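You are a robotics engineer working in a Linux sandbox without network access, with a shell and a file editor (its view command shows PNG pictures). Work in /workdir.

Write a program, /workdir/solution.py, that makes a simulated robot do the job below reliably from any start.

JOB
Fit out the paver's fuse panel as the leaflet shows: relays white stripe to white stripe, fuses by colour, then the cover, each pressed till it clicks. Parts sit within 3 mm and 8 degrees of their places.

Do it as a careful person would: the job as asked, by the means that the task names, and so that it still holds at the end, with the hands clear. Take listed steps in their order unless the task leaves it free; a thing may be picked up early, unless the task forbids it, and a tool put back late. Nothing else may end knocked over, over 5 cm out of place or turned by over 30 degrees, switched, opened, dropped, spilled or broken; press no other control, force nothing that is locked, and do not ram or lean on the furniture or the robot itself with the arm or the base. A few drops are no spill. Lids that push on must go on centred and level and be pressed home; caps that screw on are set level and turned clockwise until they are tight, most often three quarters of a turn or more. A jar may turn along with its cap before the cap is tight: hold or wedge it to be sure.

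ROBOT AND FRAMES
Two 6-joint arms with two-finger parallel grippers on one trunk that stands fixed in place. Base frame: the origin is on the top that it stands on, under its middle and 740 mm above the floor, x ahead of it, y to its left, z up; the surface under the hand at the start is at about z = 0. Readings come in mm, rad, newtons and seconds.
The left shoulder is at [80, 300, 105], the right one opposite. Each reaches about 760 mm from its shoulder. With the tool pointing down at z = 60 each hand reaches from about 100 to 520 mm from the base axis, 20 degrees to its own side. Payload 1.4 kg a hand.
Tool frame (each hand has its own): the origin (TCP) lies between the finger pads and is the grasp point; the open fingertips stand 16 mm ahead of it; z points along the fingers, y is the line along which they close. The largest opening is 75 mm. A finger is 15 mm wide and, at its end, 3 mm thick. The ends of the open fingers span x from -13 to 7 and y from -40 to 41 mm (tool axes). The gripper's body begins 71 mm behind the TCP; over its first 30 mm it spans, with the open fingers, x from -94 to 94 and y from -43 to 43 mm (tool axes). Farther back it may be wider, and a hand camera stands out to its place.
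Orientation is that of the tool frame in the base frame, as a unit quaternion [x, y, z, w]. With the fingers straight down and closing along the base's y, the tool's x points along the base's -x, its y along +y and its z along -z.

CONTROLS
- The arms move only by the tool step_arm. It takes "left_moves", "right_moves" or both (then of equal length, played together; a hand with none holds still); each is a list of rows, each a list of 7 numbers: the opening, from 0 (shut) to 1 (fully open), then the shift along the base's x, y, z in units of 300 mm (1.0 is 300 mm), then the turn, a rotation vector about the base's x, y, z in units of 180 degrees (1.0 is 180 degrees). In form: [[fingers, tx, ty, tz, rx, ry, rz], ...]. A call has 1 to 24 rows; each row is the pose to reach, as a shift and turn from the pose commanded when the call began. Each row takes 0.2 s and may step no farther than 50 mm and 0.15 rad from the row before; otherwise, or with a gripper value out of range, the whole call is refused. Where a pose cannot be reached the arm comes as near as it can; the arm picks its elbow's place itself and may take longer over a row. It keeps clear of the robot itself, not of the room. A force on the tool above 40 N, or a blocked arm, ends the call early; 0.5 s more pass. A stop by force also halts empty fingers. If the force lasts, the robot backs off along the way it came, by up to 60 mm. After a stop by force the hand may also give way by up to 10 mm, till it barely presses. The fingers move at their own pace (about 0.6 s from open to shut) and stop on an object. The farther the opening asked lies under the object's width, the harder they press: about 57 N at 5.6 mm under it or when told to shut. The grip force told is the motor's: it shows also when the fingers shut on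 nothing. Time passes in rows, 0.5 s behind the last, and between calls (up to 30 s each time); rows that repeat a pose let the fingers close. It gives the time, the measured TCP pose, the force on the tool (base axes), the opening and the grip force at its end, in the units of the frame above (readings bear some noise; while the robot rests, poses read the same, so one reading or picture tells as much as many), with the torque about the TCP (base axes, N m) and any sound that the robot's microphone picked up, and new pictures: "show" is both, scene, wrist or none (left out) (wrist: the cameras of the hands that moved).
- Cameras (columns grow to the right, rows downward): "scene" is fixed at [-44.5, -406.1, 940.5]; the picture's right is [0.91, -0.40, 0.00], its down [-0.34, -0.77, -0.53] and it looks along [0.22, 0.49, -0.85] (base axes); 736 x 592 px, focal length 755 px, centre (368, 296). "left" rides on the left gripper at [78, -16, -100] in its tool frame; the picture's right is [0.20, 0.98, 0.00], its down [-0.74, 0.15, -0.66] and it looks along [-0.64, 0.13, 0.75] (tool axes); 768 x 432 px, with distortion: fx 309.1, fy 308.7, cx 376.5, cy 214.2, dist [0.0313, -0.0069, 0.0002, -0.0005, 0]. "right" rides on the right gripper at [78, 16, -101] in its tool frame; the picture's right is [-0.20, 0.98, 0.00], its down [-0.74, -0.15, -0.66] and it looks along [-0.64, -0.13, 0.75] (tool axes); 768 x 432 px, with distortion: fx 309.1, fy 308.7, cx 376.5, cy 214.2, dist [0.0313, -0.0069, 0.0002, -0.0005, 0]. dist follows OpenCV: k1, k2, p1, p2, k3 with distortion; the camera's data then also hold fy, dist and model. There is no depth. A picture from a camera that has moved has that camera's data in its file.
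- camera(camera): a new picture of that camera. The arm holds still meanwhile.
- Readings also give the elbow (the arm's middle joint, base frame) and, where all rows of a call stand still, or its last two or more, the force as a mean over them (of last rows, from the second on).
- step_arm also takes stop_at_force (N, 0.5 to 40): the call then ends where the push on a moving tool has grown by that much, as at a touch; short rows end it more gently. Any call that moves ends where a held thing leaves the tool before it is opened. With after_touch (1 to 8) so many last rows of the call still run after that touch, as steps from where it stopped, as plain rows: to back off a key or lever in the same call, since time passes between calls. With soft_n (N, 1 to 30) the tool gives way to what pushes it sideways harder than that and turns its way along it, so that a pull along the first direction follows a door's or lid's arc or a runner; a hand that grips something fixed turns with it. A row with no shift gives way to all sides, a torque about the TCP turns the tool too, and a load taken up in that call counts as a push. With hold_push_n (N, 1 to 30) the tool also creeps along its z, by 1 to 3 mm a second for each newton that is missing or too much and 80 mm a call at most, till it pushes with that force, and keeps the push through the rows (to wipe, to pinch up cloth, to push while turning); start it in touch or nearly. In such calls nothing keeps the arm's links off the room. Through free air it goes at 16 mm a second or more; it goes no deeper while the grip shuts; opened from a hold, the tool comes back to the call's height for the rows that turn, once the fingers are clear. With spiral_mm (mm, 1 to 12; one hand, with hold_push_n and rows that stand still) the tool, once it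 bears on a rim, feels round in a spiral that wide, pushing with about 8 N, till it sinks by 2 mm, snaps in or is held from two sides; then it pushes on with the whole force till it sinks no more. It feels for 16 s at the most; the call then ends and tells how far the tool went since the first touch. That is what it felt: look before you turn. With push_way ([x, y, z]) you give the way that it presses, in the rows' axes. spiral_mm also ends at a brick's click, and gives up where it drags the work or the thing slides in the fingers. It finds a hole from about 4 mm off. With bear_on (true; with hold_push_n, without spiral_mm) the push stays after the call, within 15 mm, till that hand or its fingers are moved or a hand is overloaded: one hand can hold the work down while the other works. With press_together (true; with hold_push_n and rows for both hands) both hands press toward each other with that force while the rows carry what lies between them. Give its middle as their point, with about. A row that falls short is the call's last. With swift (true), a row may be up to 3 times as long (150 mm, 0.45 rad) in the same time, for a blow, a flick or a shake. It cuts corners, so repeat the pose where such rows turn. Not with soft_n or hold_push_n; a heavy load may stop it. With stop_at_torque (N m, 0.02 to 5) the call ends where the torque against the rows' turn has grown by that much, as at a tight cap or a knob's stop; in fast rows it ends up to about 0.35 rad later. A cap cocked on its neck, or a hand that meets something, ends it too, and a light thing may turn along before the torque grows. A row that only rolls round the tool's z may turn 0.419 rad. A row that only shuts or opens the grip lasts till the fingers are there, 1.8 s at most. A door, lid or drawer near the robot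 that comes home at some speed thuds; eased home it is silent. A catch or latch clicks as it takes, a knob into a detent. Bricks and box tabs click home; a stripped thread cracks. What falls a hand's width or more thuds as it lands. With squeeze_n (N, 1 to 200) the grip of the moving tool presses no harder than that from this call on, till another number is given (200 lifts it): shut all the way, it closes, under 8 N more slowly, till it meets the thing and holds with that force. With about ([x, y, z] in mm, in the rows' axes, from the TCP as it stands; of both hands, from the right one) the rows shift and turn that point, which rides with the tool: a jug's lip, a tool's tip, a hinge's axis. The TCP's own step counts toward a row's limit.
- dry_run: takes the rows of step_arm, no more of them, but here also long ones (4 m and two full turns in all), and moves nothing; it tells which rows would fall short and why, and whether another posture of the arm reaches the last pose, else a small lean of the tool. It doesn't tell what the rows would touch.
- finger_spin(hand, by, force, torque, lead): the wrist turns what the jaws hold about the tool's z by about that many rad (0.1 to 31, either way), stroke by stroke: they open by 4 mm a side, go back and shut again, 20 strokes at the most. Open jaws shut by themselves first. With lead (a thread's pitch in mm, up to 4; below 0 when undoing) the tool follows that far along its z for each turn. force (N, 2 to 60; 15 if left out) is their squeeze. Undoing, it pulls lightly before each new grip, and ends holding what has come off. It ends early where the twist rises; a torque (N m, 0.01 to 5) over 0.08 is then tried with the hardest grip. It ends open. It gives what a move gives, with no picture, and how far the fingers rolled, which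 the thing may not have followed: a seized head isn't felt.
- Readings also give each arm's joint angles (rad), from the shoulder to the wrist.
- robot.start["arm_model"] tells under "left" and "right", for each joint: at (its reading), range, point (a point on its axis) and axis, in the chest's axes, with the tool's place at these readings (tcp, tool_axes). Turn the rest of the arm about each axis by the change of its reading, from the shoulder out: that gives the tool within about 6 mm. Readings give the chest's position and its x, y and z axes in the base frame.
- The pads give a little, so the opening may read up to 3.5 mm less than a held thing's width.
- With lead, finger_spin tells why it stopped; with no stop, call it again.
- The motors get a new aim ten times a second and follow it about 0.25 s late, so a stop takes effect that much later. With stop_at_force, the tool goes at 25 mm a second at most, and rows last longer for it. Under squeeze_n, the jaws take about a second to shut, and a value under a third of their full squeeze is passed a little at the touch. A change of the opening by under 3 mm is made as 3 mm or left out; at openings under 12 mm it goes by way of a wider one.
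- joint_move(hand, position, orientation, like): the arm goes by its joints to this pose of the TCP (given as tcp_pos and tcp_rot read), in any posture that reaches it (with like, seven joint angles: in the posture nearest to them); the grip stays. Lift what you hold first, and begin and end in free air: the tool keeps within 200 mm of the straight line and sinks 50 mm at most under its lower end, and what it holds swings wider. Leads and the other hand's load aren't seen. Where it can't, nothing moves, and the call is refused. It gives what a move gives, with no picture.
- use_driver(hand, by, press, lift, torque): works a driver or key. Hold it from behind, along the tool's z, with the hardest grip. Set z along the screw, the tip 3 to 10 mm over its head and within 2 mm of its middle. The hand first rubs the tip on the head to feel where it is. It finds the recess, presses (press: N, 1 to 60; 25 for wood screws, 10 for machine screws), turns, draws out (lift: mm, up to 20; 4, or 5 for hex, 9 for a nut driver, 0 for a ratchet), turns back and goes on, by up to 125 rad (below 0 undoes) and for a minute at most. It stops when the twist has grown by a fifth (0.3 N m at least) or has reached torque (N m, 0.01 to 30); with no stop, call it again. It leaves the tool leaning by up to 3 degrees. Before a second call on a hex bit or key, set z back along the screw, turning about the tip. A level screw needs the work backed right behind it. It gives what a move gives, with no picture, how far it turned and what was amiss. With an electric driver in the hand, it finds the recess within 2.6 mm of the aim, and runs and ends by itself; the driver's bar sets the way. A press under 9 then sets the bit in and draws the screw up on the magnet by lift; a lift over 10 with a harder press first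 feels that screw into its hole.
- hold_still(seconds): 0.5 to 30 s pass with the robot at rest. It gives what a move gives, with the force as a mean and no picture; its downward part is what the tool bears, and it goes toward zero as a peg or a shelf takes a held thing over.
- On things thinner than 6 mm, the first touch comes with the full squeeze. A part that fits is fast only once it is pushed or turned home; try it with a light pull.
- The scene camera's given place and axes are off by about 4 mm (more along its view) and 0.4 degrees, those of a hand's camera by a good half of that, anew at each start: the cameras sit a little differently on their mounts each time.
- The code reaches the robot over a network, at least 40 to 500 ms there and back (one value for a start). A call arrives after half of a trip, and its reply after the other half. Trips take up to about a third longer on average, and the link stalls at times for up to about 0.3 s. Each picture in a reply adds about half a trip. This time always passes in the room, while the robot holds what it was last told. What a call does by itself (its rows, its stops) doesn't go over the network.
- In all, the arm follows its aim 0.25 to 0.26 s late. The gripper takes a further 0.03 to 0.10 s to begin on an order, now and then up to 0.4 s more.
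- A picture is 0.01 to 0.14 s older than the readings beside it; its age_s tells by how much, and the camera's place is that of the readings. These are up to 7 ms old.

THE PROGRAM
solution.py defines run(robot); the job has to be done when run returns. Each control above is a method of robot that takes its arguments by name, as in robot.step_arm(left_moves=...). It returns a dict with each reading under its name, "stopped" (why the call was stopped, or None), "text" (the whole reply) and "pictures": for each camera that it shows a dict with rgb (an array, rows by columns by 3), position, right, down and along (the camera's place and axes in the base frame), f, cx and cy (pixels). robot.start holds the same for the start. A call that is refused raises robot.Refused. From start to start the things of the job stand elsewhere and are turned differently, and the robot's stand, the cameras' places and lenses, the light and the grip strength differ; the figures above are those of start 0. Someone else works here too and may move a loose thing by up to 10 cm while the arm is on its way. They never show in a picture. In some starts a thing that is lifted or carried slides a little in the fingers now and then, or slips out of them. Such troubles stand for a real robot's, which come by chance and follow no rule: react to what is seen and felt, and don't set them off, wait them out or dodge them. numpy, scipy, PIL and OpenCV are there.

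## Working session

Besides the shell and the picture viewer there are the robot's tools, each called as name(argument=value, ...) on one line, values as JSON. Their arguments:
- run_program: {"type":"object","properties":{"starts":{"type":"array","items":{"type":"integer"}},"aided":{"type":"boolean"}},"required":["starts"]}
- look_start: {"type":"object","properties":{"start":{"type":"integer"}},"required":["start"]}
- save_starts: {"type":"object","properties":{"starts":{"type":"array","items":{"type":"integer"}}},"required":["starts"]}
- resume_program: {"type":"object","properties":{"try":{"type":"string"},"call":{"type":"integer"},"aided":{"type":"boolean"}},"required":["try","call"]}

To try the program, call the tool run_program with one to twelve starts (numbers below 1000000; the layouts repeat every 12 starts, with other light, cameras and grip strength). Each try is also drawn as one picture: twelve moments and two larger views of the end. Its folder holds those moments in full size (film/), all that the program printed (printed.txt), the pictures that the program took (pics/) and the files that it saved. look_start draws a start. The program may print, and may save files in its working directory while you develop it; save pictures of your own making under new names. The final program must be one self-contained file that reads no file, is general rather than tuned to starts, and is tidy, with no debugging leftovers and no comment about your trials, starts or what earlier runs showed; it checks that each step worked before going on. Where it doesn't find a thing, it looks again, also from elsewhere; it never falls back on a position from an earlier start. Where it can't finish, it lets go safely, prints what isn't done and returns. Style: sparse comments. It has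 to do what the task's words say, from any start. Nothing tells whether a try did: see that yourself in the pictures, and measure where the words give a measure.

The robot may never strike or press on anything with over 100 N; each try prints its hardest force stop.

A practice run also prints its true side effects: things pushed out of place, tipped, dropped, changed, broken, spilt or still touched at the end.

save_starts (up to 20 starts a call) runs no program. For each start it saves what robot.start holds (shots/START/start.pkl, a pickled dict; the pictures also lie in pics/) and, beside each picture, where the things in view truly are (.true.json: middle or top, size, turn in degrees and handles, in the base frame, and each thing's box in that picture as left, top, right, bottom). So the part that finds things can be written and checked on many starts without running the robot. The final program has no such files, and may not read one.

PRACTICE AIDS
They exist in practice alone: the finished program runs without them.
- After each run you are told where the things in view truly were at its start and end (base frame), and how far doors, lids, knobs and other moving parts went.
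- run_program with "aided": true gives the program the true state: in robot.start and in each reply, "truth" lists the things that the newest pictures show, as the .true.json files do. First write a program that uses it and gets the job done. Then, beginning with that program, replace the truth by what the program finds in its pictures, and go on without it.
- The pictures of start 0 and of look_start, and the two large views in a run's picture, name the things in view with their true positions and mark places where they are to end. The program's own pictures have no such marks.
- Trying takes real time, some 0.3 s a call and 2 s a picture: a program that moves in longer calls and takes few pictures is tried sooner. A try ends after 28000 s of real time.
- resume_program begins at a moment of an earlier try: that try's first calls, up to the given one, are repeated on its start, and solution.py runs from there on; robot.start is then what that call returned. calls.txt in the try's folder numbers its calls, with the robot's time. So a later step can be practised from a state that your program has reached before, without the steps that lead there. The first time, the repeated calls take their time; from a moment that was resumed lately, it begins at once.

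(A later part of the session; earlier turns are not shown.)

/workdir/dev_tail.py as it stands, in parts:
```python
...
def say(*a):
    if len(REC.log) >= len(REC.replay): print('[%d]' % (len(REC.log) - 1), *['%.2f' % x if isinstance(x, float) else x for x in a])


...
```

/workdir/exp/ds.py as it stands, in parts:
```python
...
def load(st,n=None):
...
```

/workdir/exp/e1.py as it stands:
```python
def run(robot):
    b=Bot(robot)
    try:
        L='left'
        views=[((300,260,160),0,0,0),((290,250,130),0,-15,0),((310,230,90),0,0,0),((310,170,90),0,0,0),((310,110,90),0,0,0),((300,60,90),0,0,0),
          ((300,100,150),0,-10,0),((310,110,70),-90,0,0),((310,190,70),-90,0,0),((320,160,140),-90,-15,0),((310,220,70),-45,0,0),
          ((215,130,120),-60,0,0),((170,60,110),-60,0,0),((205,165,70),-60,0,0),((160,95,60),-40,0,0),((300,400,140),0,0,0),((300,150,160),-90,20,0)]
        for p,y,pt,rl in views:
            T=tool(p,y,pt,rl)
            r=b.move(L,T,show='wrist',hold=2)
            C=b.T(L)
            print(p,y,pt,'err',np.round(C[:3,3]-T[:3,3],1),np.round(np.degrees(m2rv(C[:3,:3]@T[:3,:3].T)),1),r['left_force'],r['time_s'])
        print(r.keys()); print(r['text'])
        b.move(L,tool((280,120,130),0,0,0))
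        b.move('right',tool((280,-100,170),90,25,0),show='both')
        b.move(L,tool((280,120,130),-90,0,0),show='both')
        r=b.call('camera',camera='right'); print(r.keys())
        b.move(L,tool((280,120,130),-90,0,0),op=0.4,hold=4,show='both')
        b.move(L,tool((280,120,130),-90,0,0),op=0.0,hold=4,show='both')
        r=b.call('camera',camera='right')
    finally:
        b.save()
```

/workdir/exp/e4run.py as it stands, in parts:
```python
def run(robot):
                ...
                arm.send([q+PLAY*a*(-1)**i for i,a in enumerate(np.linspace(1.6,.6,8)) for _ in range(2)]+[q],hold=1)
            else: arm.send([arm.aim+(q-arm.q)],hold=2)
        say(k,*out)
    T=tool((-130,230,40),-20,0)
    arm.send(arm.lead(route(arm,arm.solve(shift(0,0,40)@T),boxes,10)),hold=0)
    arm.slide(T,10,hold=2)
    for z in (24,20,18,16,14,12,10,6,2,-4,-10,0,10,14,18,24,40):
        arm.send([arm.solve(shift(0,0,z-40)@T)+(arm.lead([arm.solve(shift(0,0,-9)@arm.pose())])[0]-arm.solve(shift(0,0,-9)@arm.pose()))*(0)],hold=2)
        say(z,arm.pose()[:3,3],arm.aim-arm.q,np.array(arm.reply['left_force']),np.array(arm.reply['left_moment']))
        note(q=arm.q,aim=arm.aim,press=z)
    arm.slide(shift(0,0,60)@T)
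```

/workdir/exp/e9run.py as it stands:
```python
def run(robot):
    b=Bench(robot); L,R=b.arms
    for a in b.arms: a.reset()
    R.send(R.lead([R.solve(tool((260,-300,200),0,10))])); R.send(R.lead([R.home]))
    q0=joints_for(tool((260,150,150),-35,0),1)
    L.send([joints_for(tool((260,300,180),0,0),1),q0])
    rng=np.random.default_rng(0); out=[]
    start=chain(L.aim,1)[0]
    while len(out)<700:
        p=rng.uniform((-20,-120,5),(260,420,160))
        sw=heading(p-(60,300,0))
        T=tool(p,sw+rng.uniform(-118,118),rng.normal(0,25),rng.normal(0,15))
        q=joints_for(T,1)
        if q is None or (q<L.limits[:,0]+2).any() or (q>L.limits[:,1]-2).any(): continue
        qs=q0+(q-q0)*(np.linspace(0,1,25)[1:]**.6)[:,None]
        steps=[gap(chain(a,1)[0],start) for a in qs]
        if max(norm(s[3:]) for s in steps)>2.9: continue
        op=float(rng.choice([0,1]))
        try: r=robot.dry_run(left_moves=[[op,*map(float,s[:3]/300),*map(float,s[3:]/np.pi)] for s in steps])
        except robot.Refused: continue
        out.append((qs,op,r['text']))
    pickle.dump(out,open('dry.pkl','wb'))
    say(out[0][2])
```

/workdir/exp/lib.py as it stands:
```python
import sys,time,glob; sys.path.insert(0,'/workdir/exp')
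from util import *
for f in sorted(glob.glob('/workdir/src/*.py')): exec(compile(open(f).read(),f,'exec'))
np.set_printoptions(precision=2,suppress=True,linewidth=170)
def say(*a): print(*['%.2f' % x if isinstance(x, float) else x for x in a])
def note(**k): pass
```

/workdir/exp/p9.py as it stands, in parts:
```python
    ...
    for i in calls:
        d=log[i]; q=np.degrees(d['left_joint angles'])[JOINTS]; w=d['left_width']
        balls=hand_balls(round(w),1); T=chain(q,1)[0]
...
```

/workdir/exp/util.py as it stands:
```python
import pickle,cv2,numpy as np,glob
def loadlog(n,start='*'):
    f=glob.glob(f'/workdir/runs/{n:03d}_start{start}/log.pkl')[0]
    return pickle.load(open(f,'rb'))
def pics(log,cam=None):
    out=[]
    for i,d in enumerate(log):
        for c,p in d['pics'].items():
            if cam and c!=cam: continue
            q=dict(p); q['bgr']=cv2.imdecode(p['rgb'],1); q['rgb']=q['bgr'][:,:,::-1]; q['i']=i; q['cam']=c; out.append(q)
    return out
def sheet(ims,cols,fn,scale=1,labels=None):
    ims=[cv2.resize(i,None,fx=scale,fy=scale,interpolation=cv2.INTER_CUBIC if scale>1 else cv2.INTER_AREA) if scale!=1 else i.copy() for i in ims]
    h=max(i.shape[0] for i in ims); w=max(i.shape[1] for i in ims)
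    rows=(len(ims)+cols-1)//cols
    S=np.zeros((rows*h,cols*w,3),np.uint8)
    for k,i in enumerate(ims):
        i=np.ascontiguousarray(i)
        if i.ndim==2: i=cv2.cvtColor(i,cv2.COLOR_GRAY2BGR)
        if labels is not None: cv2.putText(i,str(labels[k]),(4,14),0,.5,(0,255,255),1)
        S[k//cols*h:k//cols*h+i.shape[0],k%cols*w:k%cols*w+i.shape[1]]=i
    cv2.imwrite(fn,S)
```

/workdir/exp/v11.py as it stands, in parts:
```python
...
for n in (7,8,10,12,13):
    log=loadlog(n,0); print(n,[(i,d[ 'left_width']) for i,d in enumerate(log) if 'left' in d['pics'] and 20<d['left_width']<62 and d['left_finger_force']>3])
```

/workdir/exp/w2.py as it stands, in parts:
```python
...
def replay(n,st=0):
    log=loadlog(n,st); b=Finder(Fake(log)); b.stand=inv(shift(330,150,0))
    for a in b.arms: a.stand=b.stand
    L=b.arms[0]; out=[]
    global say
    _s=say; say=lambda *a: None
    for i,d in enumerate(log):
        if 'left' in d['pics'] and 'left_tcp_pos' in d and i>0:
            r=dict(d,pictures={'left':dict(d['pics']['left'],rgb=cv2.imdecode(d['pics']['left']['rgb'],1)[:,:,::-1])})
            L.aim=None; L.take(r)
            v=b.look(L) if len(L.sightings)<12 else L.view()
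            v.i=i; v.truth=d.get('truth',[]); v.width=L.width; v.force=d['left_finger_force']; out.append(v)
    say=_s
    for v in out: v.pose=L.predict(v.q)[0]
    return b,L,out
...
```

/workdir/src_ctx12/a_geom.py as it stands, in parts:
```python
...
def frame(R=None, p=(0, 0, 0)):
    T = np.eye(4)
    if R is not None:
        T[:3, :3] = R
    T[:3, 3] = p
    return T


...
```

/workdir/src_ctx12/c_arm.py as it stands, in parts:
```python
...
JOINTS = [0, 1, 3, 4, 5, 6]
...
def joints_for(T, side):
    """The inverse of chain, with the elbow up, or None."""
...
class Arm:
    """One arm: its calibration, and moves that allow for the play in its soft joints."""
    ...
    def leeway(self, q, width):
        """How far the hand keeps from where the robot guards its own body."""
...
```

run_program(starts=[190,191,193,195,196,197,199,200,201,254])

```text
start 190: the program ran to its end; ended at 1149 s after 728 calls; force stops 0; side effects: none; picture: runs/033_start190/film.png
truly, at the start (base frame, mm): orange fuse middle [114.0, -182.0, 4.0], turned 173.0 degrees; yellow fuse middle [254.0, -164.0, 4.0], turned -180.0 degrees; green fuse middle [158.0, -60.0, 4.0], turned -25.0 degrees; blue fuse middle [223.0, -404.0, 4.0], turned -156.0 degrees; green fuse middle [24.0, -154.0, 4.0], turned -149.0 degrees; red fuse middle [302.0, -275.0, 4.0], turned -166.0 degrees; grey relay middle [81.0, -45.0, 14.0], turned 126.0 degrees; brown relay middle [220.0, -38.0, 14.0], turned -125.0 degrees; grey relay middle [229.0, 28.0, 14.0], turned -33.0 degrees; fuse panel cover middle [399.0, 270.0, 18.0], turned 176.0 degrees; fuse panel leaflet middle [562.0, -131.0, 133.0], turned -96.0 degrees; contact cleaner can middle [665.0, 450.0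, 99.0], turned -70.0 degrees; terminals box middle [665.0, -530.0, 30.0], turned -95.0 degrees
truly, at the end (base frame, mm): orange fuse middle [330.0, -65.0, 41.0], turned -90.0 degrees; yellow fuse middle [329.0, -84.0, 41.0], turned -90.0 degrees; green fuse middle [329.0, -141.0, 41.0], turned -90.0 degrees; blue fuse middle [330.0, -122.0, 41.0], turned -90.0 degrees; green fuse middle [329.0, -103.0, 42.0], turned -90.0 degrees; red fuse middle [330.0, -160.0, 41.0], turned -90.0 degrees; grey relay middle [330.0, 49.0, 35.0], turned -90.0 degrees; brown relay middle [330.0, 9.0, 35.0], turned -90.0 degrees; grey relay middle [330.0, -31.0, 35.0], turned -90.0 degrees; fuse panel cover middle [330.0, -50.0, 46.0], turned 90.0 degrees
The panel is fitted out.

calls 729 pics 105 cpu 87

start 191: the program ran to its end; ended at 1634 s after 960 calls; force stops 0; side effects: none; picture: runs/033_start191/film.png
truly, at the start (base frame, mm): orange fuse middle [291.0, -277.0, 4.0], turned 110.0 degrees; yellow fuse middle [102.0, -147.0, 4.0], turned 165.0 degrees; green fuse middle [215.0, -168.0, 22.0], turned -90.0 degrees; blue fuse middle [325.0, -387.0, 4.0], turned -156.0 degrees; green fuse middle [143.0, -248.0, 4.0], turned 26.0 degrees; red fuse middle [130.0, -372.0, 4.0], turned -137.0 degrees; grey relay middle [106.0, 80.0, 14.0], turned -121.0 degrees; brown relay middle [219.0, -22.0, 14.0], turned 114.0 degrees; grey relay middle [114.0, -55.0, 14.0], turned -52.0 degrees; fuse panel cover middle [259.0, 236.0, 18.0], turned 177.0 degrees; fuse panel leaflet middle [525.0, -165.0, 133.0], turned -100.0 degrees; contact cleaner can middle [665.0, 450.0, 99.0], turned -70.0 degrees; terminals box middle [665.0, -530.0, 30.0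], turned -95.0 degrees
truly, at the end (base frame, mm): orange fuse middle [329.0, -65.0, 41.0], turned -90.0 degrees; yellow fuse middle [329.0, -84.0, 41.0], turned -90.0 degrees; green fuse middle [330.0, -141.0, 41.0], turned -90.0 degrees; blue fuse middle [329.0, -122.0, 41.0], turned -90.0 degrees; green fuse middle [330.0, -103.0, 41.0], turned -90.0 degrees; red fuse middle [329.0, -160.0, 41.0], turned -90.0 degrees; grey relay middle [330.0, -31.0, 35.0], turned -89.0 degrees; brown relay middle [330.0, 9.0, 35.0], turned -90.0 degrees; grey relay middle [330.0, 49.0, 35.0], turned -90.0 degrees; fuse panel cover middle [330.0, -50.0, 46.0], turned 90.0 degrees
The panel is fitted out.

calls 961 pics 131 cpu 162

start 193: the program ran to its end; ended at 1350 s after 833 calls; force stops 0; side effects: none; picture: runs/033_start193/film.png
truly, at the start (base frame, mm): orange fuse middle [383.0, -180.0, 4.0], turned -166.0 degrees; yellow fuse middle [142.0, -49.0, 4.0], turned -50.0 degrees; green fuse middle [256.0, -83.0, 4.0], turned -177.0 degrees; blue fuse middle [314.0, -337.0, 4.0], turned -130.0 degrees; green fuse middle [147.0, -157.0, 4.0], turned 161.0 degrees; brown relay middle [77.0, 54.0, 14.0], turned 61.0 degrees; grey relay middle [187.0, 57.0, 14.0], turned -147.0 degrees; fuse panel cover middle [387.0, 391.0, 18.0], turned 58.0 degrees; terminals box middle [665.0, -430.0, 30.0], turned -95.0 degrees; fuse panel leaflet middle [578.0, 20.0, 133.0], turned -84.0 degrees; contact cleaner can middle [665.0, 550.0, 99.0], turned -70.0 degrees
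truly, at the end (base frame, mm): fuse panel cover middle [330.0, 50.0, 46.0], turned -90.0 degrees
The panel is fitted out.

calls 834 pics 114 cpu 111

start 195: the program ran to its end; ended at 1377 s after 756 calls; force stops 0; side effects: none; picture: runs/033_start195/film.png
truly, at the start (base frame, mm): orange fuse middle [134.0, 233.0, 4.0], turned 19.0 degrees; yellow fuse middle [211.0, 270.0, 4.0], turned -102.0 degrees; green fuse middle [272.0, 122.0, 4.0], turned 47.0 degrees; blue fuse middle [87.0, 165.0, 4.0], turned -175.0 degrees; green fuse middle [216.0, 25.0, 4.0], turned -143.0 degrees; red fuse middle [296.0, -35.0, 4.0], turned -105.0 degrees; grey relay middle [346.0, 442.0, 14.0], turned 118.0 degrees; brown relay middle [294.0, 322.0, 14.0], turned 5.0 degrees; grey relay middle [416.0, 317.0, 14.0], turned 38.0 degrees; fuse panel cover middle [631.0, 313.0, 18.0], turned -46.0 degrees; terminals box middle [308.0, -421.0, 30.0], turned -140.0 degrees; fuse panel leaflet middle [571.0, -21.0, 133.0], turned -134.0 degrees
truly, at the end (base frame, mm): fuse panel cover middle [410.0, 156.0, 46.0], turned -135.0 degrees; terminals box middle [308.0, -421.0, 30.0], turned -140.0 degrees
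The panel is fitted out.

calls 757 pics 121 cpu 143

start 196: the program ran to its end; ended at 1471 s after 914 calls; force stops 0; side effects: none; picture: runs/033_start196/film.png
truly, at the start (base frame, mm): orange fuse middle [170.0, -19.0, 4.0], turned -77.0 degrees; yellow fuse middle [61.0, 83.0, 4.0], turned -84.0 degrees; green fuse middle [215.0, 32.0, 22.0], turned -90.0 degrees; blue fuse middle [159.0, -196.0, 4.0], turned 32.0 degrees; green fuse middle [83.0, -48.0, 4.0], turned -91.0 degrees; red fuse middle [282.0, -145.0, 4.0], turned -112.0 degrees; grey relay middle [214.0, 290.0, 14.0], turned -161.0 degrees; brown relay middle [114.0, 197.0, 14.0], turned -143.0 degrees; grey relay middle [159.0, 115.0, 14.0], turned 58.0 degrees; fuse panel cover middle [287.0, 442.0, 18.0], turned -155.0 degrees; fuse panel leaflet middle [548.0, 59.0, 133.0], turned -77.0 degrees; terminals box middle [665.0, -330.0, 30.0], turned -95.0 degrees; contact cleaner can middle [665.0, 650.0, 99.0], turned -70.0 degrees
truly, at the end (base frame, mm): fuse panel cover middle [330.0, 150.0, 46.0], turned 90.0 degrees
The panel is fitted out.

calls 915 pics 124 cpu 179

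start 197: the program ran to its end; ended at 1370 s after 842 calls; force stops 0; side effects: none; picture: runs/033_start197/film.png
truly, at the start (base frame, mm): orange fuse middle [271.0, -392.0, 4.0], turned -41.0 degrees; yellow fuse middle [324.0, -338.0, 4.0], turned -103.0 degrees; green fuse middle [387.0, -363.0, 4.0], turned 179.0 degrees; blue fuse middle [570.0, -290.0, 4.0], turned 74.0 degrees; green fuse middle [443.0, -458.0, 4.0], turned 29.0 degrees; red fuse middle [541.0, -355.0, 4.0], turned 41.0 degrees; grey relay middle [172.0, -49.0, 14.0], turned 13.0 degrees; brown relay middle [331.0, -226.0, 14.0], turned 128.0 degrees; fuse panel cover middle [293.0, 143.0, 18.0], turned -28.0 degrees; contact cleaner can middle [293.0, 435.0, 99.0], turned -25.0 degrees; fuse panel leaflet middle [605.0, -63.0, 133.0], turned -49.0 degrees
truly, at the end (base frame, mm): brown relay middle [369.0, -114.0, 35.0], turned -45.0 degrees; grey relay middle [340.0, -86.0, 35.0], turned -45.0 degrees; fuse panel cover middle [410.0, -156.0, 46.0], turned -45.0 degrees; contact cleaner can middle [293.0, 435.0, 99.0], turned -25.0 degrees
The panel is fitted out.

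calls 843 pics 124 cpu 110

start 199: the program ran to its end; ended at 1319 s after 755 calls; force stops 0; side effects: none; picture: runs/033_start199/film.png
truly, at the start (base frame, mm): orange fuse middle [336.0, -168.0, 4.0], turned -81.0 degrees; yellow fuse middle [261.0, -44.0, 8.0], turned 156.0 degrees; green fuse middle [97.0, 3.0, 4.0], turned 55.0 degrees; blue fuse middle [222.0, -275.0, 5.0], turned -80.0 degrees; green fuse middle [138.0, -109.0, 4.0], turned -12.0 degrees; red fuse middle [287.0, -222.0, 4.0], turned 173.0 degrees; grey relay middle [151.0, 182.0, 14.0], turned -132.0 degrees; brown relay middle [133.0, 80.0, 14.0], turned 147.0 degrees; grey relay middle [214.0, 141.0, 14.0], turned 139.0 degrees; fuse panel cover middle [322.0, 383.0, 18.0], turned -50.0 degrees; fuse panel leaflet middle [551.0, 57.0, 133.0], turned -91.0 degrees; terminals box middle [665.0, -430.0, 30.0], turned -95.0 degrees; contact cleaner can middle [665.0, 550.0, 99.0], turned -70.0 degrees
truly, at the end (base frame, mm): fuse panel cover middle [330.0, 50.0, 46.0], turned -90.0 degrees
The panel is fitted out.

calls 756 pics 111 cpu 111

start 200: the program ran to its end; ended at 1590 s after 813 calls; force stops 0; side effects: none; picture: runs/033_start200/film.png
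truly, at the start (base frame, mm): orange fuse middle [145.0, -91.0, 4.0], turned 70.0 degrees; yellow fuse middle [149.0, 60.0, 4.0], turned -170.0 degrees; green fuse middle [261.0, -51.0, 9.0], turned 136.0 degrees; blue fuse middle [317.0, -184.0, 4.0], turned -155.0 degrees; green fuse middle [258.0, -115.0, 4.0], turned -172.0 degrees; red fuse middle [133.0, -171.0, 4.0], turned 46.0 degrees; grey relay middle [232.0, 192.0, 14.0], turned -99.0 degrees; brown relay middle [215.0, 104.0, 14.0], turned -92.0 degrees; grey relay middle [150.0, 207.0, 14.0], turned 37.0 degrees; fuse panel cover middle [241.0, 354.0, 18.0], turned 143.0 degrees; fuse panel leaflet middle [541.0, 17.0, 133.0], turned -93.0 degrees; terminals box middle [665.0, -430.0, 30.0], turned -95.0 degrees; contact cleaner can middle [665.0, 550.0, 99.0], turned -70.0 degrees
truly, at the end (base frame, mm): fuse panel cover middle [330.0, 50.0, 46.0], turned 90.0 degrees
The panel is fitted out.

calls 814 pics 123 cpu 119

start 201: the program ran to its end; ended at 1334 s after 754 calls; force stops 0; side effects: none; picture: runs/033_start201/film.png
truly, at the start (base frame, mm): orange fuse middle [258.0, -118.0, 10.0], turned 94.0 degrees; yellow fuse middle [130.0, -11.0, 4.0], turned -96.0 degrees; blue fuse middle [244.0, -361.0, 4.0], turned -54.0 degrees; green fuse middle [83.0, -107.0, 4.0], turned 48.0 degrees; red fuse middle [325.0, -270.0, 4.0], turned 43.0 degrees; grey relay middle [267.0, 222.0, 14.0], turned -76.0 degrees; brown relay middle [223.0, 53.0, 14.0], turned 148.0 degrees; grey relay middle [222.0, 156.0, 14.0], turned 133.0 degrees; fuse panel cover middle [455.0, 311.0, 18.0], turned 87.0 degrees; fuse panel leaflet middle [526.0, -85.0,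 133.0], turned -87.0 degrees; terminals box middle [665.0, -480.0, 30.0], turned -95.0 degrees; contact cleaner can middle [665.0, 500.0, 99.0], turned -70.0 degrees
truly, at the end (base frame, mm): fuse panel cover middle [330.0, 0.0, 46.0], turned -90.0 degrees
The panel is fitted out.

calls 755 pics 114 cpu 133

start 254: the program ran to its end; ended at 1357 s after 786 calls; force stops 0; side effects: none; picture: runs/033_start254/film.png
truly, at the start (base frame, mm): orange fuse middle [215.0, -106.0, 22.0], turned -90.0 degrees; yellow fuse middle [255.0, -65.0, 4.0], turned -101.0 degrees; green fuse middle [103.0, -62.0, 4.0], turned 96.0 degrees; blue fuse middle [27.0, -175.0, 4.0], turned 49.0 degrees; green fuse middle [303.0, -222.0, 4.0], turned 35.0 degrees; red fuse middle [143.0, -172.0, 4.0], turned -84.0 degrees; grey relay middle [176.0, 208.0, 14.0], turned -14.0 degrees; brown relay middle [141.0, -8.0, 14.0], turned -2.0 degrees; grey relay middle [237.0, 142.0, 14.0], turned -165.0 degrees; fuse panel cover middle [393.0, 310.0, 18.0], turned -28.0 degrees; fuse panel leaflet middle [535.0, -32.0, 133.0], turned -110.0 degrees; contact cleaner can middle [665.0, 550.0, 99.0], turned -70.0 degrees; terminals box middle [665.0, -430.0, 30.0], turned -95.0 degrees
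truly, at the end (base frame, mm): fuse panel cover middle [330.0, 50.0, 46.0], turned -90.0 degrees
The panel is fitted out.

calls 787 pics 116 cpu 136
```

```bash
cd /workdir; export OMP_NUM_THREADS=1 OPENBLAS_NUM_THREADS=1; grep -E "inserted False|pressed|STOPPED|REFUSED|^[a-zA-Z]" runs/033_*/say.txt | grep -v "fitted out" | cut -c6-170; for d in runs/033_*; do echo $d $(grep -E "==|inserted True|pressed True" $d/say.txt | awk '/==/{n=$3" "$4} /True/{printf "%s, ", n}'); done; cat exp/lov2.py; python exp/lov2.py 33
```

```text
033_start191/say.txt:[516] inserted False 9.00 [-0.76 -0.62  9.82  0.1   0.21  0.11]
033_start191/say.txt:  [906] STOPPED stopped in row 18 (left hand): the held thing left the tool; the commanded pose is now the measured one
033_start191/say.txt:cover: the left arm stopped: stopped in row 18 (left hand): the held thing left the tool; the commanded pose is now the measured one
033_start196/say.txt:  [189] STOPPED stopped in row 14 (left hand): the arm was blocked (arm near the robot's body); the commanded pose is now the measured one
033_start196/say.txt:brown relay: the left arm stopped: stopped in row 14 (left hand): the arm was blocked (arm near the robot's body); the commanded pose is now the
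033_start196/say.txt:REFUSED 195 joint_move it found no way there; nothing moved
033_start196/say.txt:brown relay: the left arm would come too near the robot
033_start199/say.txt:brown relay: something is in the way
runs/033_start190 grey relay, brown relay, grey relay, orange fuse, yellow fuse, green fuse, blue fuse, green fuse, red fuse, cover insert,
runs/033_start191 grey relay, brown relay, grey relay, orange fuse, yellow fuse, green fuse, blue fuse, green fuse, red fuse, cover insert,
runs/033_start193 grey relay, brown relay, grey relay, orange fuse, yellow fuse, green fuse, blue fuse, green fuse, red fuse, cover insert,
runs/033_start195 grey relay, brown relay, grey relay, orange fuse, yellow fuse, green fuse, blue fuse, green fuse, red fuse, cover insert,
runs/033_start196 grey relay, brown relay, grey relay, orange fuse, yellow fuse, green fuse, blue fuse, green fuse, red fuse, cover insert,
runs/033_start197 grey relay, brown relay, grey relay, orange fuse, yellow fuse, green fuse, blue fuse, green fuse, red fuse, cover insert,
runs/033_start199 grey relay, brown relay, grey relay, orange fuse, yellow fuse, green fuse, blue fuse, green fuse, red fuse, cover insert,
runs/033_start200 grey relay, brown relay, grey relay, orange fuse, yellow fuse, green fuse, blue fuse, green fuse, red fuse, cover insert,
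runs/033_start201 grey relay, brown relay, grey relay, orange fuse, yellow fuse, green fuse, blue fuse, green fuse, red fuse, cover insert,
runs/033_start254 grey relay, brown relay, grey relay, orange fuse, yellow fuse, green fuse, blue fuse, green fuse, red fuse, cover insert,
import sys,glob,json,cv2,numpy as np
sys.path.insert(0,'exp')
exec(open('/workdir/exp/lib.py').read())
n=int(sys.argv[1]); ims=[];lab=[]
for d in sorted(glob.glob(f'runs/{n:03d}_start*')):
    fs=sorted(glob.glob(d+'/pics/*.png'),key=lambda f:int(f.split('/')[-1].split('_')[0]))[-24:]
    rows=[]
    for f in fs:
        im=cv2.imread(f); hsv=cv2.cvtColor(cv2.GaussianBlur(im,(0,0),1),cv2.COLOR_BGR2HSV).astype(float); h,s,v=hsv[...,0]*2,hsv[...,1]/255,hsv[...,2]
        m=[((np.abs((h-H+180)%360-180)<12)&(s>.55)&(v>60)) for H in (357,135,222)]
        z=json.load(open(f[:-4]+'.json'))
        rows.append((min(k.sum() for k in m),m[0][120:200,340:430].sum()>500,f,im))
    last=max([k for k,r in enumerate(rows) if r[1]]+[-1])
    best=max(rows[last+1:],key=first)
    ims.append(cv2.resize(best[3][:300],(640,250))); lab.append(d[-8:]+' '+best[2].split('/')[-1])
sheet(ims,2,'v/a.png',1,lab)
```

View /workdir/v/a.png

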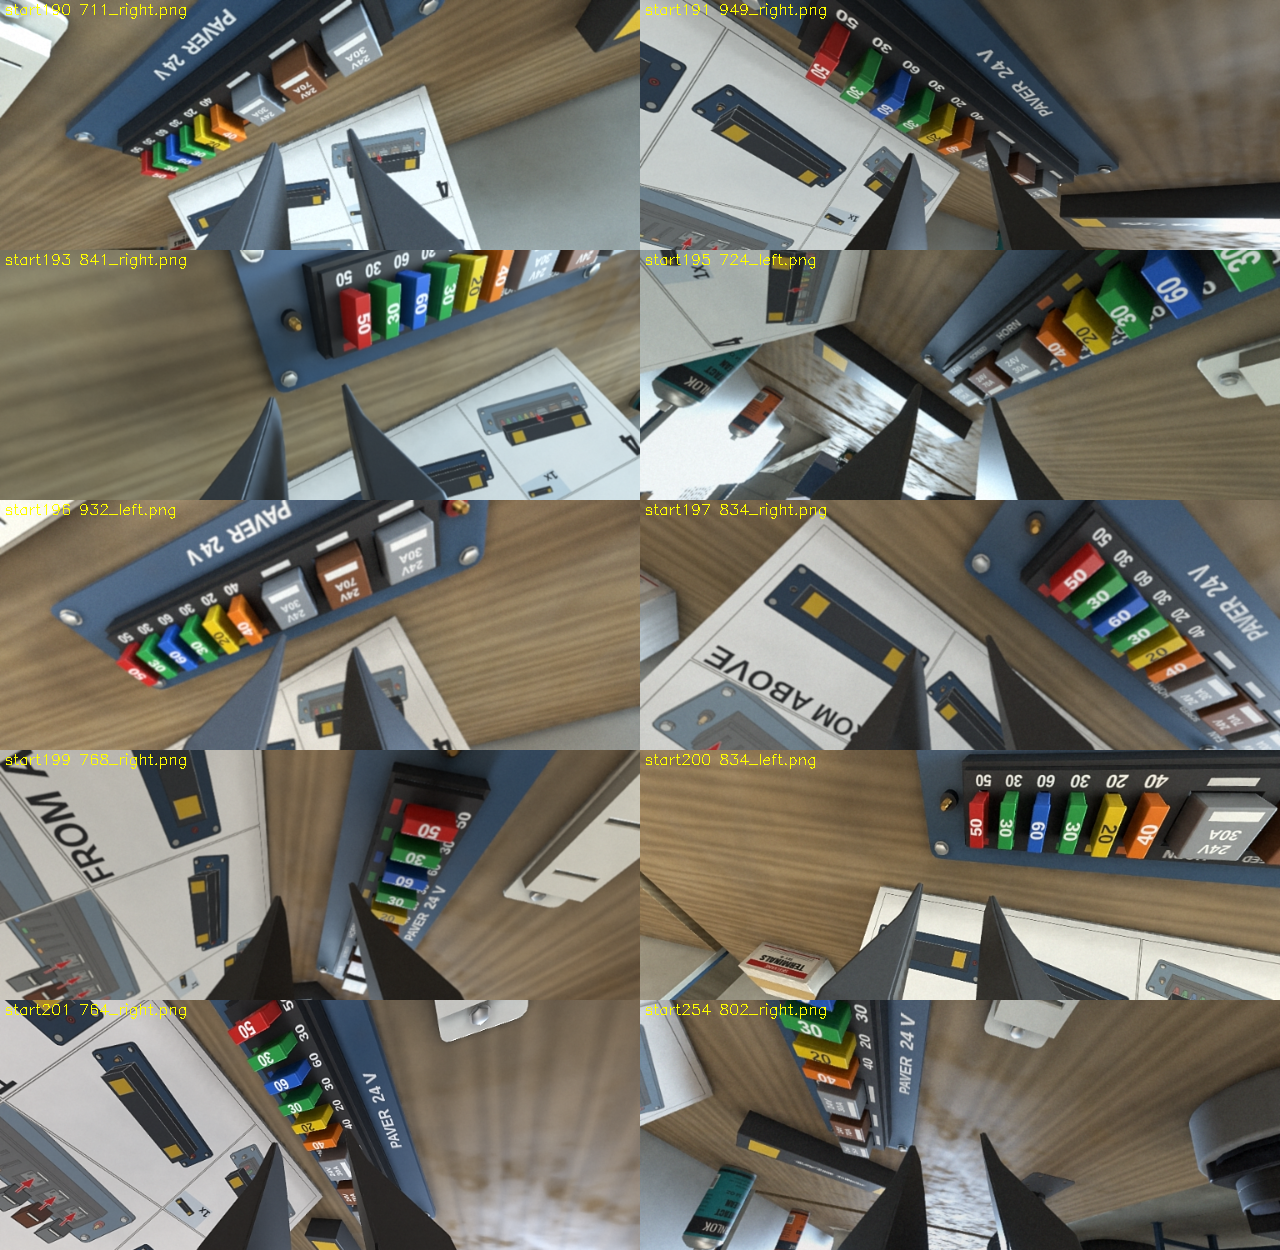

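```bash
cd /workdir; awk '/^\[1[5-9][0-9]\]|^\[2[0-2][0-9]\]|^ |^[a-zA-Z]/' runs/033_start196/say.txt | grep -v -E "try |way round" | cut -c1-200 | head -50; echo; sed -n 185,200p runs/033_start196/calls.txt | cut -c1-200; echo; awk '/== cover/{f=1} f' runs/033_start191/say.txt | grep -v -E "try |way round|push" | cut -c1-170 | head -50
```

```text
[150]   down 16 [-1.07  0.98 -2.7   0.25  0.52 -0.17]
[152]   down 4 [-0.8   0.96 -1.6   0.14  0.31 -0.2 ]
[157] == grey relay take left 0.54 [-111.   10.   39.] tilt 0 t=310
[160]   reset [-0.49  1.07 -1.37 -1.05 -0.83 -0.87]
[161] sight left reach 1.18 [-0.57  0.22  0.06  0.11  0.16  0.07]
[161] recheck grey relay 0.71 [1.15 1.   1.  ] 
[162]   down 26 [-0.05  0.64 -0.85 -0.15  0.12  0.12]
[164]   down 13 [-0.38 -0.22  0.4  -0.05  0.13 -0.03]
[166]   down 0 [-0.12 -0.21 -0.4  -0.07 -0.07 -0.08]
[167] gripped 26.90 27.80
[168] sight left reach 0.98 [ 0.78 -0.83 -0.01 -0.09 -0.28 -0.05]
[168] measure grey relay 0.64 lean -0 [-1.   0.4  0.8] 0.84 
[168] == grey relay insert left 0.58 [ 0. 98. 55.] tilt 0 t=328
[171]   reset [-0.34  0.67 -0.99  0.97  0.79  1.2 ]
[172] track grey relay 0.36 lean 0 [-1.1  0.4  0.7] 0.89 
[173]   down 27.50 [ 0.73  1.01 -0.19  0.2   0.11 -0.01]
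[174]   down 14.50 [-0.63 -1.28 -0.33  0.05  0.19 -0.09]
[175] track grey relay 0.20 lean 0 [-1.1  0.3  0.6] 0.94 
[178]   down 12.00 [-0.07 -0.54 -0.53 -0.38 -0.04 -0.11]
[180]   push 5 [ 0.15  0.84  6.7  -0.04 -0.04 -0.02] None
[181]   push 10 [0.21 1.21 4.52 0.09 0.12 0.01] None
[182]   push 15 [0.04 2.33 2.73 0.19 0.11 0.11] None
[183]   push 19 [-1.72  1.15  0.9   0.29  0.38 -0.17] None
[184]   push 23 [-1.99  2.35 -4.22  0.28  0.42  0.03] snap
[185] inserted True 6.70 [ 0.22  1.48 -0.39 -0.14 -0.29  0.09]
[187] == brown relay take left 4.42 [-200.   59.   21.] tilt 36 t=354
  [189] STOPPED stopped in row 14 (left hand): the arm was blocked (arm near the robot's body); the commanded pose is now the measured one
brown relay: the left arm stopped: stopped in row 14 (left hand): the arm was blocked (arm near the robot's body); the commanded pose is now the measured one
[191] == brown relay take left 5.38 [-201.   58.   26.] tilt 35 t=366
REFUSED 195 joint_move it found no way there; nothing moved
[195]   reset [ 0.8   0.86  1.09 -2.01 -1.12 -1.39]
[196] recheck brown relay 0.80 [0.7 1.  1. ] 
brown relay: the left arm would come too near the robot
[199] == brown relay drag left 0.01 [-208.   42.   44.] tilt 1 t=379
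[202]   reset [ 0.94 -0.66  0.93 -1.42  1.07 -0.75]
[203] recheck brown relay 1.12 [0.51 0.99 1.  ] 
[205]   down 20 [ 0.93  0.06  0.08  0.12  0.02 -0.03]
[207]   down 6 [ 0.16 -0.45  0.28  0.49  0.3  -0.13]
[209]   touched [-0.37 -0.17 -0.82 -0.01 -0.    0.  ] -5.00
[211]   dragged [43.37  2.97 -0.81  0.01  0.05  0.  ] [55.  0.  0.] [-6.7, 1.3, 3.0]
[216] sight left reach 0.92 [ 0.88 -0.48 -0.01 -0.09  0.    0.03]
[216]   fit brown relay [-168.27   53.87   13.9 ] [0.79 0.62 0.  ] 2 0.64 0.97
[216] == brown relay take left 5.13 [-161.   60.   23.] tilt 30 t=412
[219]   reset [-0.37 -0.92  0.49  1.42 -0.87 -0.94]
[220] recheck brown relay 28.39 [0.71 1.   1.  ] 
[220] == brown relay take left 4.75 [-164.   58.   25.] tilt 40 t=423
[223]   reset [-0.6   0.95 -1.08  1.65 -0.95 -0.95]
[224] recheck brown relay 0.62 [0.74 1.   1.  ] 
[226]   down 26 [-0.91  0.61 -1.49  0.35  0.31 -0.34]
The panel is fitted out.

185 351.3 s step_arm
186 352.7 s step_arm
187 354.5 s step_arm
188 361.5 s dry_run
189 364.8 s step_arm
190 364.9 s dry_run
191 366.7 s step_arm
192 373.9 s joint_move
193 373.9 s dry_run
194 375.9 s step_arm
195 376.9 s step_arm
196 377.2 s dry_run
197 377.3 s dry_run
198 379.1 s step_arm
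199 388.1 s dry_run
200 392.1 s step_arm

[888] == cover take left 1.77 [-73. 286.  32.] tilt 0 t=825
[897]   reset [ 0.6  -1.3   0.52 -0.78 -0.7   0.85]
[898] recheck cover 1.22 [1.16 0.71 0.64] 
[899]   down 26 [-0.3   0.31 -0.51  0.18  0.16  0.04]
[900]   down 13 [ 0.23 -0.52 -0.75 -0.18  0.03 -0.26]
[902]   down 0 [-0.07  0.44 -0.02  0.28  0.26 -0.07]
[903] gripped 58.40 58.60
[904] measure cover 2.12 lean -0 [-1.8 -0.3 -3.3] 1.08 
[904] == cover set_down left 1.73 [-139.  101.   35.] tilt 0 t=1529
  [906] STOPPED stopped in row 18 (left hand): the held thing left the tool; the commanded pose is now the measured one
cover: the left arm stopped: stopped in row 18 (left hand): the held thing left the tool; the commanded pose is now the measured one
[911] sight left reach 1.24 [ 0.87 -0.29  0.18  0.08 -0.12  0.16]
[913] sight left reach 1.01 [-0.18 -0.31  0.39  0.01 -0.07  0.11]
[913] bar dark [-100.25  141.8    36.  ] -2.22 [0.92 0.71 0.8 ] 2
[913] == cover take right 0.46 [-100.  141.   32.] tilt 0 t=1509
[922]   reset [-0.08  1.51 -1.11  1.81 -0.9  -0.17]
[923] recheck cover 5.47 [0.74 0.67 0.64] 
[926]   down 26 [ 0.83  2.93  4.12  0.81 -0.5  -0.11]
[927]   down 13 [ 0.98  0.1   0.82  0.15 -0.16 -0.15]
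[931]   down 0 [ 0.33 -0.41  2.29  0.05 -0.12  0.08]
[932] gripped 58.40 58.60
[933] measure cover 1.98 lean 0 [-3.   0.1 -2.1] 0.69 
[933] == cover insert right 0.01 [ 0. -3. 62.] tilt 1 t=1592
[936]   reset [-0.19 -2.26  0.36 -0.88  1.19 -0.86]
[937] track cover 2.00 lean -0 [-1.9  0.2 -1.6] 0.72 
[940]   down 26.00 [ 1.81  1.15 -0.49  0.29 -0.01 -0.06]
[943]   down 13.00 [ 1.27  2.39  3.54  0.37 -0.09  0.07]
[944] track cover 1.13 lean -0 [-2.7  0.2 -1.8] 0.70 
[949]   down 10.50 [-0.23  0.43 -0.5   0.13 -0.03  0.02]
[954] inserted True 0.88 [ 0.33 -1.2  -0.02  0.01  0.54 -0.07]
The panel is fitted out.
```

```bash
cd /workdir; export OMP_NUM_THREADS=1 OPENBLAS_NUM_THREADS=1; cat > /tmp/l1.py <<'E'
exec(open('/workdir/exp/lib.py').read())
L=pickle.load(open('runs/033_start196/log.pkl','rb'))
for k in range(187,199):
    d=L[k]; n,kw=d['call']
    if 'left_joint angles' in d: print(k,n,len(kw.get('left_moves',[])),np.degrees(d['left_joint angles']).round(1)[JOINTS],np.round(d['left_tcp_pos']),d['left_force'],d['left_moment'],d['left_width'],d.get('heard'),'|',d.get('stopped'))
    else: print(k,n,str(d.get('text',d.get('refused')))[:300].replace('\n',' / '))
print(L[189]['text'])
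d=L[187]; q=np.degrees(d['left_joint angles'])[JOINTS]
T0=frame(Rotation.from_quat(d['left_tcp_rot']).as_matrix(),d['left_tcp_pos'])
a=Arm.__new__(Arm); a.side=1
for r in L[189]['call'][1]['left_moves']:
    T=frame(Rotation.from_rotvec(np.array(r[4:])*np.pi).as_matrix()@T0[:3,:3],T0[:3,3]+300*np.array(r[1:4]))
    q=joints_for(T,1); print(r[0],T[:3,3].round(),q.round(),'%.0f'%a.leeway(q,75*r[0]))
E
python /tmp/l1.py; grep -E "== brown|brown relay:" runs/033_start196/say.txt runs/027_start136/say.txt runs/02[458]_start{100,124,160}/say.txt 2>/dev/null| cut -c1-150
```

```text
187 step_arm 6 [  1.1  -0.6 111.4  69.2  90.6  96.9] [332. 252.  98.] [0.4, -0.2, -4.4] [-0.08, -0.11, -0.03] 35.1 None | None
188 dry_run every row is in reach
189 step_arm 14 [  2.1  -5.6 138.7  74.6  70.1  45.1] [141. 211.  64.] [-1.3, -0.4, -1.6] [-0.1, 0.0, -0.03] 45.2 None | stopped in row 14 (left hand): the arm was blocked (arm near the robot's body); the commanded pose is now the measured one
190 dry_run every row is in reach
191 step_arm 6 [  2.2 -10.5 130.3  86.   70.2  45.9] [148. 211. 110.] [-0.7, 1.7, -4.8] [-0.14, -0.2, -0.05] 45.2 None | None
192 joint_move 0 [  1.9 -10.5 130.2  86.2  70.3  45.7] [148. 211. 111.] [3.2, -0.5, -1.0] [-0.01, -0.15, 0.03] 45.2 None | None
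193 dry_run every row is in reach
194 step_arm 7 [  6.6  -5.1 137.8  76.9  69.4  38.1] [129. 208.  72.] [0.7, 1.5, 3.3] [0.18, 0.12, 0.03] 45.2 None | None
195 joint_move it found no way there; nothing moved
196 step_arm 1 [  6.6  -5.1 137.8  76.8  69.4  38.1] [129. 208.  71.] [0.1, 0.9, 2.9] [0.17, 0.11, 0.02] 45.2 None | None
197 dry_run left hand would fall short: row 1, 2, 3, 4 (row 1: the arm would meet the robot's body; short by 5.0 mm and 0.017 rad; no clear posture reaches the last pose from here; it does with the tool turned by [0.332, 0.262, -0.314] rad about the base axes)
198 dry_run every row is in reach
time_s: 364.8
left_tcp_pos: [141.1, 211.1, 63.8]
left_tcp_rot: [-0.389, 0.875, -0.06, -0.283]
left_force: [-1.3, -0.4, -1.6]
left_moment: [-0.1, 0.0, -0.03]
left_width: 45.2
left_finger_force: 0.1
left_joint angles: [0.037, -0.098, 0.0, 2.421, 1.302, 1.223, 0.787]
left_elbow: [53.8, 300.1, 368.1]
right_tcp_pos: [178.3, -565.0, 220.6]
right_tcp_rot: [0.53, 0.835, -0.083, 0.118]
right_force: [-0.1, -0.4, -0.9]
right_moment: [-0.01, -0.01, 0.01]
right_width: 0.0
right_finger_force: 42.4
right_joint angles: [-1.143, 0.038, 0.0, 1.389, 1.424, 1.581, -0.012]
right_elbow: [72.1, -327.1, 368.9]
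left joints allow a turn about the tool's z of: [1.047, -0.524]
chest position: [0.1, -0.0, 105.1]
chest axes: [[1.0, 0.0, 0.0], [0.0, 1.0, 0.0], [0.0, 0.0, 1.0]]
stops so far: 1
stopped in row 14 (left hand): the arm was blocked (arm near the robot's body); the commanded pose is now the measured one
0.5973333333333333 [304. 240.  86.] [  2.  -2. 116.  70.  87.  92.] 125
0.5973333333333333 [288. 236.  84.] [  2.  -3. 118.  71.  86.  88.] 116
0.5973333333333333 [272. 232.  83.] [  2.  -4. 120.  71.  84.  83.] 106
0.5973333333333333 [256. 228.  82.] [  2.  -5. 122.  72.  83.  79.] 96
0.5973333333333333 [240. 225.  81.] [  2.  -6. 124.  73.  81.  75.] 85
0.5973333333333333 [224. 222.  80.] [  2.  -7. 126.  74.  79.  71.] 74
0.5973333333333333 [208. 219.  80.] [  3.  -8. 128.  74.  78.  67.] 64
0.5973333333333333 [193. 216.  70.] [  3.  -5. 130.  74.  76.  62.] 54
0.5973333333333333 [187. 213.  62.] [  3.  -5. 133.  72.  74.  57.] 49
0.5973333333333333 [172. 210.  58.] [  3.  -4. 135.  71.  73.  53.] 39
0.5973333333333333 [157. 208.  55.] [  3.  -3. 137.  71.  71.  48.] 29
0.5973333333333333 [142. 206.  53.] [  4.  -2. 140.  71.  69.  43.] 19
0.5973333333333333 [127. 205.  51.] [  4.  -2. 142.  71.  67.  38.] 9
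0.5973333333333333 [127. 205.  51.] [  4.  -2. 142.  71.  67.  38.] 9
runs/033_start196/say.txt:[187] == brown relay take left 4.42 [-200.   59.   21.] tilt 36 t=354
runs/033_start196/say.txt:brown relay: the left arm stopped: stopped in row 14 (left hand): the arm was blocked (arm near the robot's body); the comma
runs/033_start196/say.txt:[191] == brown relay take left 5.38 [-201.   58.   26.] tilt 35 t=366
runs/033_start196/say.txt:brown relay: the left arm would come too near the robot
runs/033_start196/say.txt:[199] == brown relay drag left 0.01 [-208.   42.   44.] tilt 1 t=379
runs/033_start196/say.txt:[216] == brown relay take left 5.13 [-161.   60.   23.] tilt 30 t=412
runs/033_start196/say.txt:[220] == brown relay take left 4.75 [-164.   58.   25.] tilt 40 t=423
runs/033_start196/say.txt:[241] == brown relay set_down left 2.47 [-198.  -99.   32.] tilt 47 t=443
runs/033_start196/say.txt:[256] == brown relay take left 0.54 [-200. -110.   39.] tilt 0 t=462
runs/033_start196/say.txt:[267] == brown relay insert left 0.44 [ 1. 56. 56.] tilt 2 t=477
runs/027_start136/say.txt:[192] == brown relay take left 4.53 [-200.   59.   21.] tilt 36 t=364
runs/027_start136/say.txt:brown relay: the left arm would come too near the robot
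runs/027_start136/say.txt:[199] == brown relay take left 5.42 [-201.   58.   26.] tilt 35 t=376
runs/027_start136/say.txt:brown relay: the left arm would come too near the robot
runs/027_start136/say.txt:[213] == brown relay drag left 0.01 [-200.   48.   44.] tilt 1 t=398
runs/027_start136/say.txt:[230] == brown relay take left 4.95 [-164.   53.   24.] tilt 0 t=432
runs/027_start136/say.txt:[245] == brown relay set_down left 4.84 [-174.  372.   27.] tilt 1 t=451
runs/027_start136/say.txt:[256] == brown relay take left 3.04 [-180.  374.   22.] tilt 40 t=471
runs/027_start136/say.txt:[265] == brown relay set_down left 2.52 [-199. -103.   37.] tilt 48 t=486
runs/027_start136/say.txt:[286] == brown relay take left 0.55 [-200. -111.   39.] tilt 0 t=514
runs/027_start136/say.txt:[301] == brown relay insert left 0.56 [ 1. 58. 56.] tilt 2 t=533
runs/024_start100/say.txt:[215] == brown relay take left 4.35 [-200.   59.   21.] tilt 36 t=385
runs/024_start100/say.txt:brown relay: the left arm would come too near the robot
runs/024_start100/say.txt:[222] == brown relay take left 5.42 [-202.   58.   26.] tilt 35 t=398
runs/024_start100/say.txt:brown relay: there is no clear way
runs/024_start100/say.txt:[225] == brown relay drag left 0.01 [-200.   48.   44.] tilt 1 t=398
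runs/024_start100/say.txt:[242] == brown relay take left 4.96 [-166.   52.   24.] tilt 0 t=436
runs/024_start100/say.txt:[255] == brown relay set_down left 4.85 [-173.  372.   26.] tilt 2 t=453
runs/024_start100/say.txt:[267] == brown relay take left 3.04 [-180.  375.   22.] tilt 40 t=473
runs/024_start100/say.txt:[277] == brown relay set_down left 2.49 [-198. -103.   38.] tilt 49 t=487
runs/024_start100/say.txt:[298] == brown relay take left 0.54 [-199. -110.   39.] tilt 0 t=513
runs/024_start100/say.txt:[311] == brown relay insert left 0.50 [ 0. 57. 55.] tilt 1 t=530
```

```bash
cd /workdir; cat > /tmp/sl.py <<'E'
import glob,re
for d in sorted(glob.glob('runs/0*_start*/say.txt')):
    if int(d[5:8])<22: continue
    L=open(d).read().splitlines()
    for i,l in enumerate(L):
        if ('STOPPED' in l and 'left the tool' in l) or l.endswith('it has slipped'):
            j=max(k for k in range(i) if '==' in L[k]); p=L[j]; name=' '.join(p.split('== ')[1].split()[:2]) if 'cover' not in p else 'cover'
            n=next((x for x in L[i:] if '== '+name in x),'')
            row=re.findall(r'row (\d+)',l)
            print(d[5:-8],p.split('== ')[1].split(' tilt')[0],'|',L[i-1][:38] if i-1>j else 'travel',row,'->',re.findall(r'\[[-\d\. ]+\] tilt \d+',n))
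E
python /tmp/sl.py; ls runs/0*/say.txt | awk -F/ '$2>"022"' | wc -l
```

```text
025_start121 brown relay take left 6.32 [-245.   15.   23.] | [209] gripped 27.60 27.80 ['6'] -> ['[-243.    4.   24.] tilt 15']
025_start129 orange fuse take right 5.61 [ -78. -110.   22.] | [389] gripped 29.80 28.60 [] -> ['[-117.   68.   17.] tilt 0']
70Traceback (most recent call last):
  File "/tmp/sl.py", line 7, in <module>
    j=max(k for k in range(i) if '==' in L[k]); p=L[j]; name=' '.join(p.split('== ')[1].split()[:2]) if 'cover' not in p else 'cover'
ValueError: max() iterable argument is empty
```

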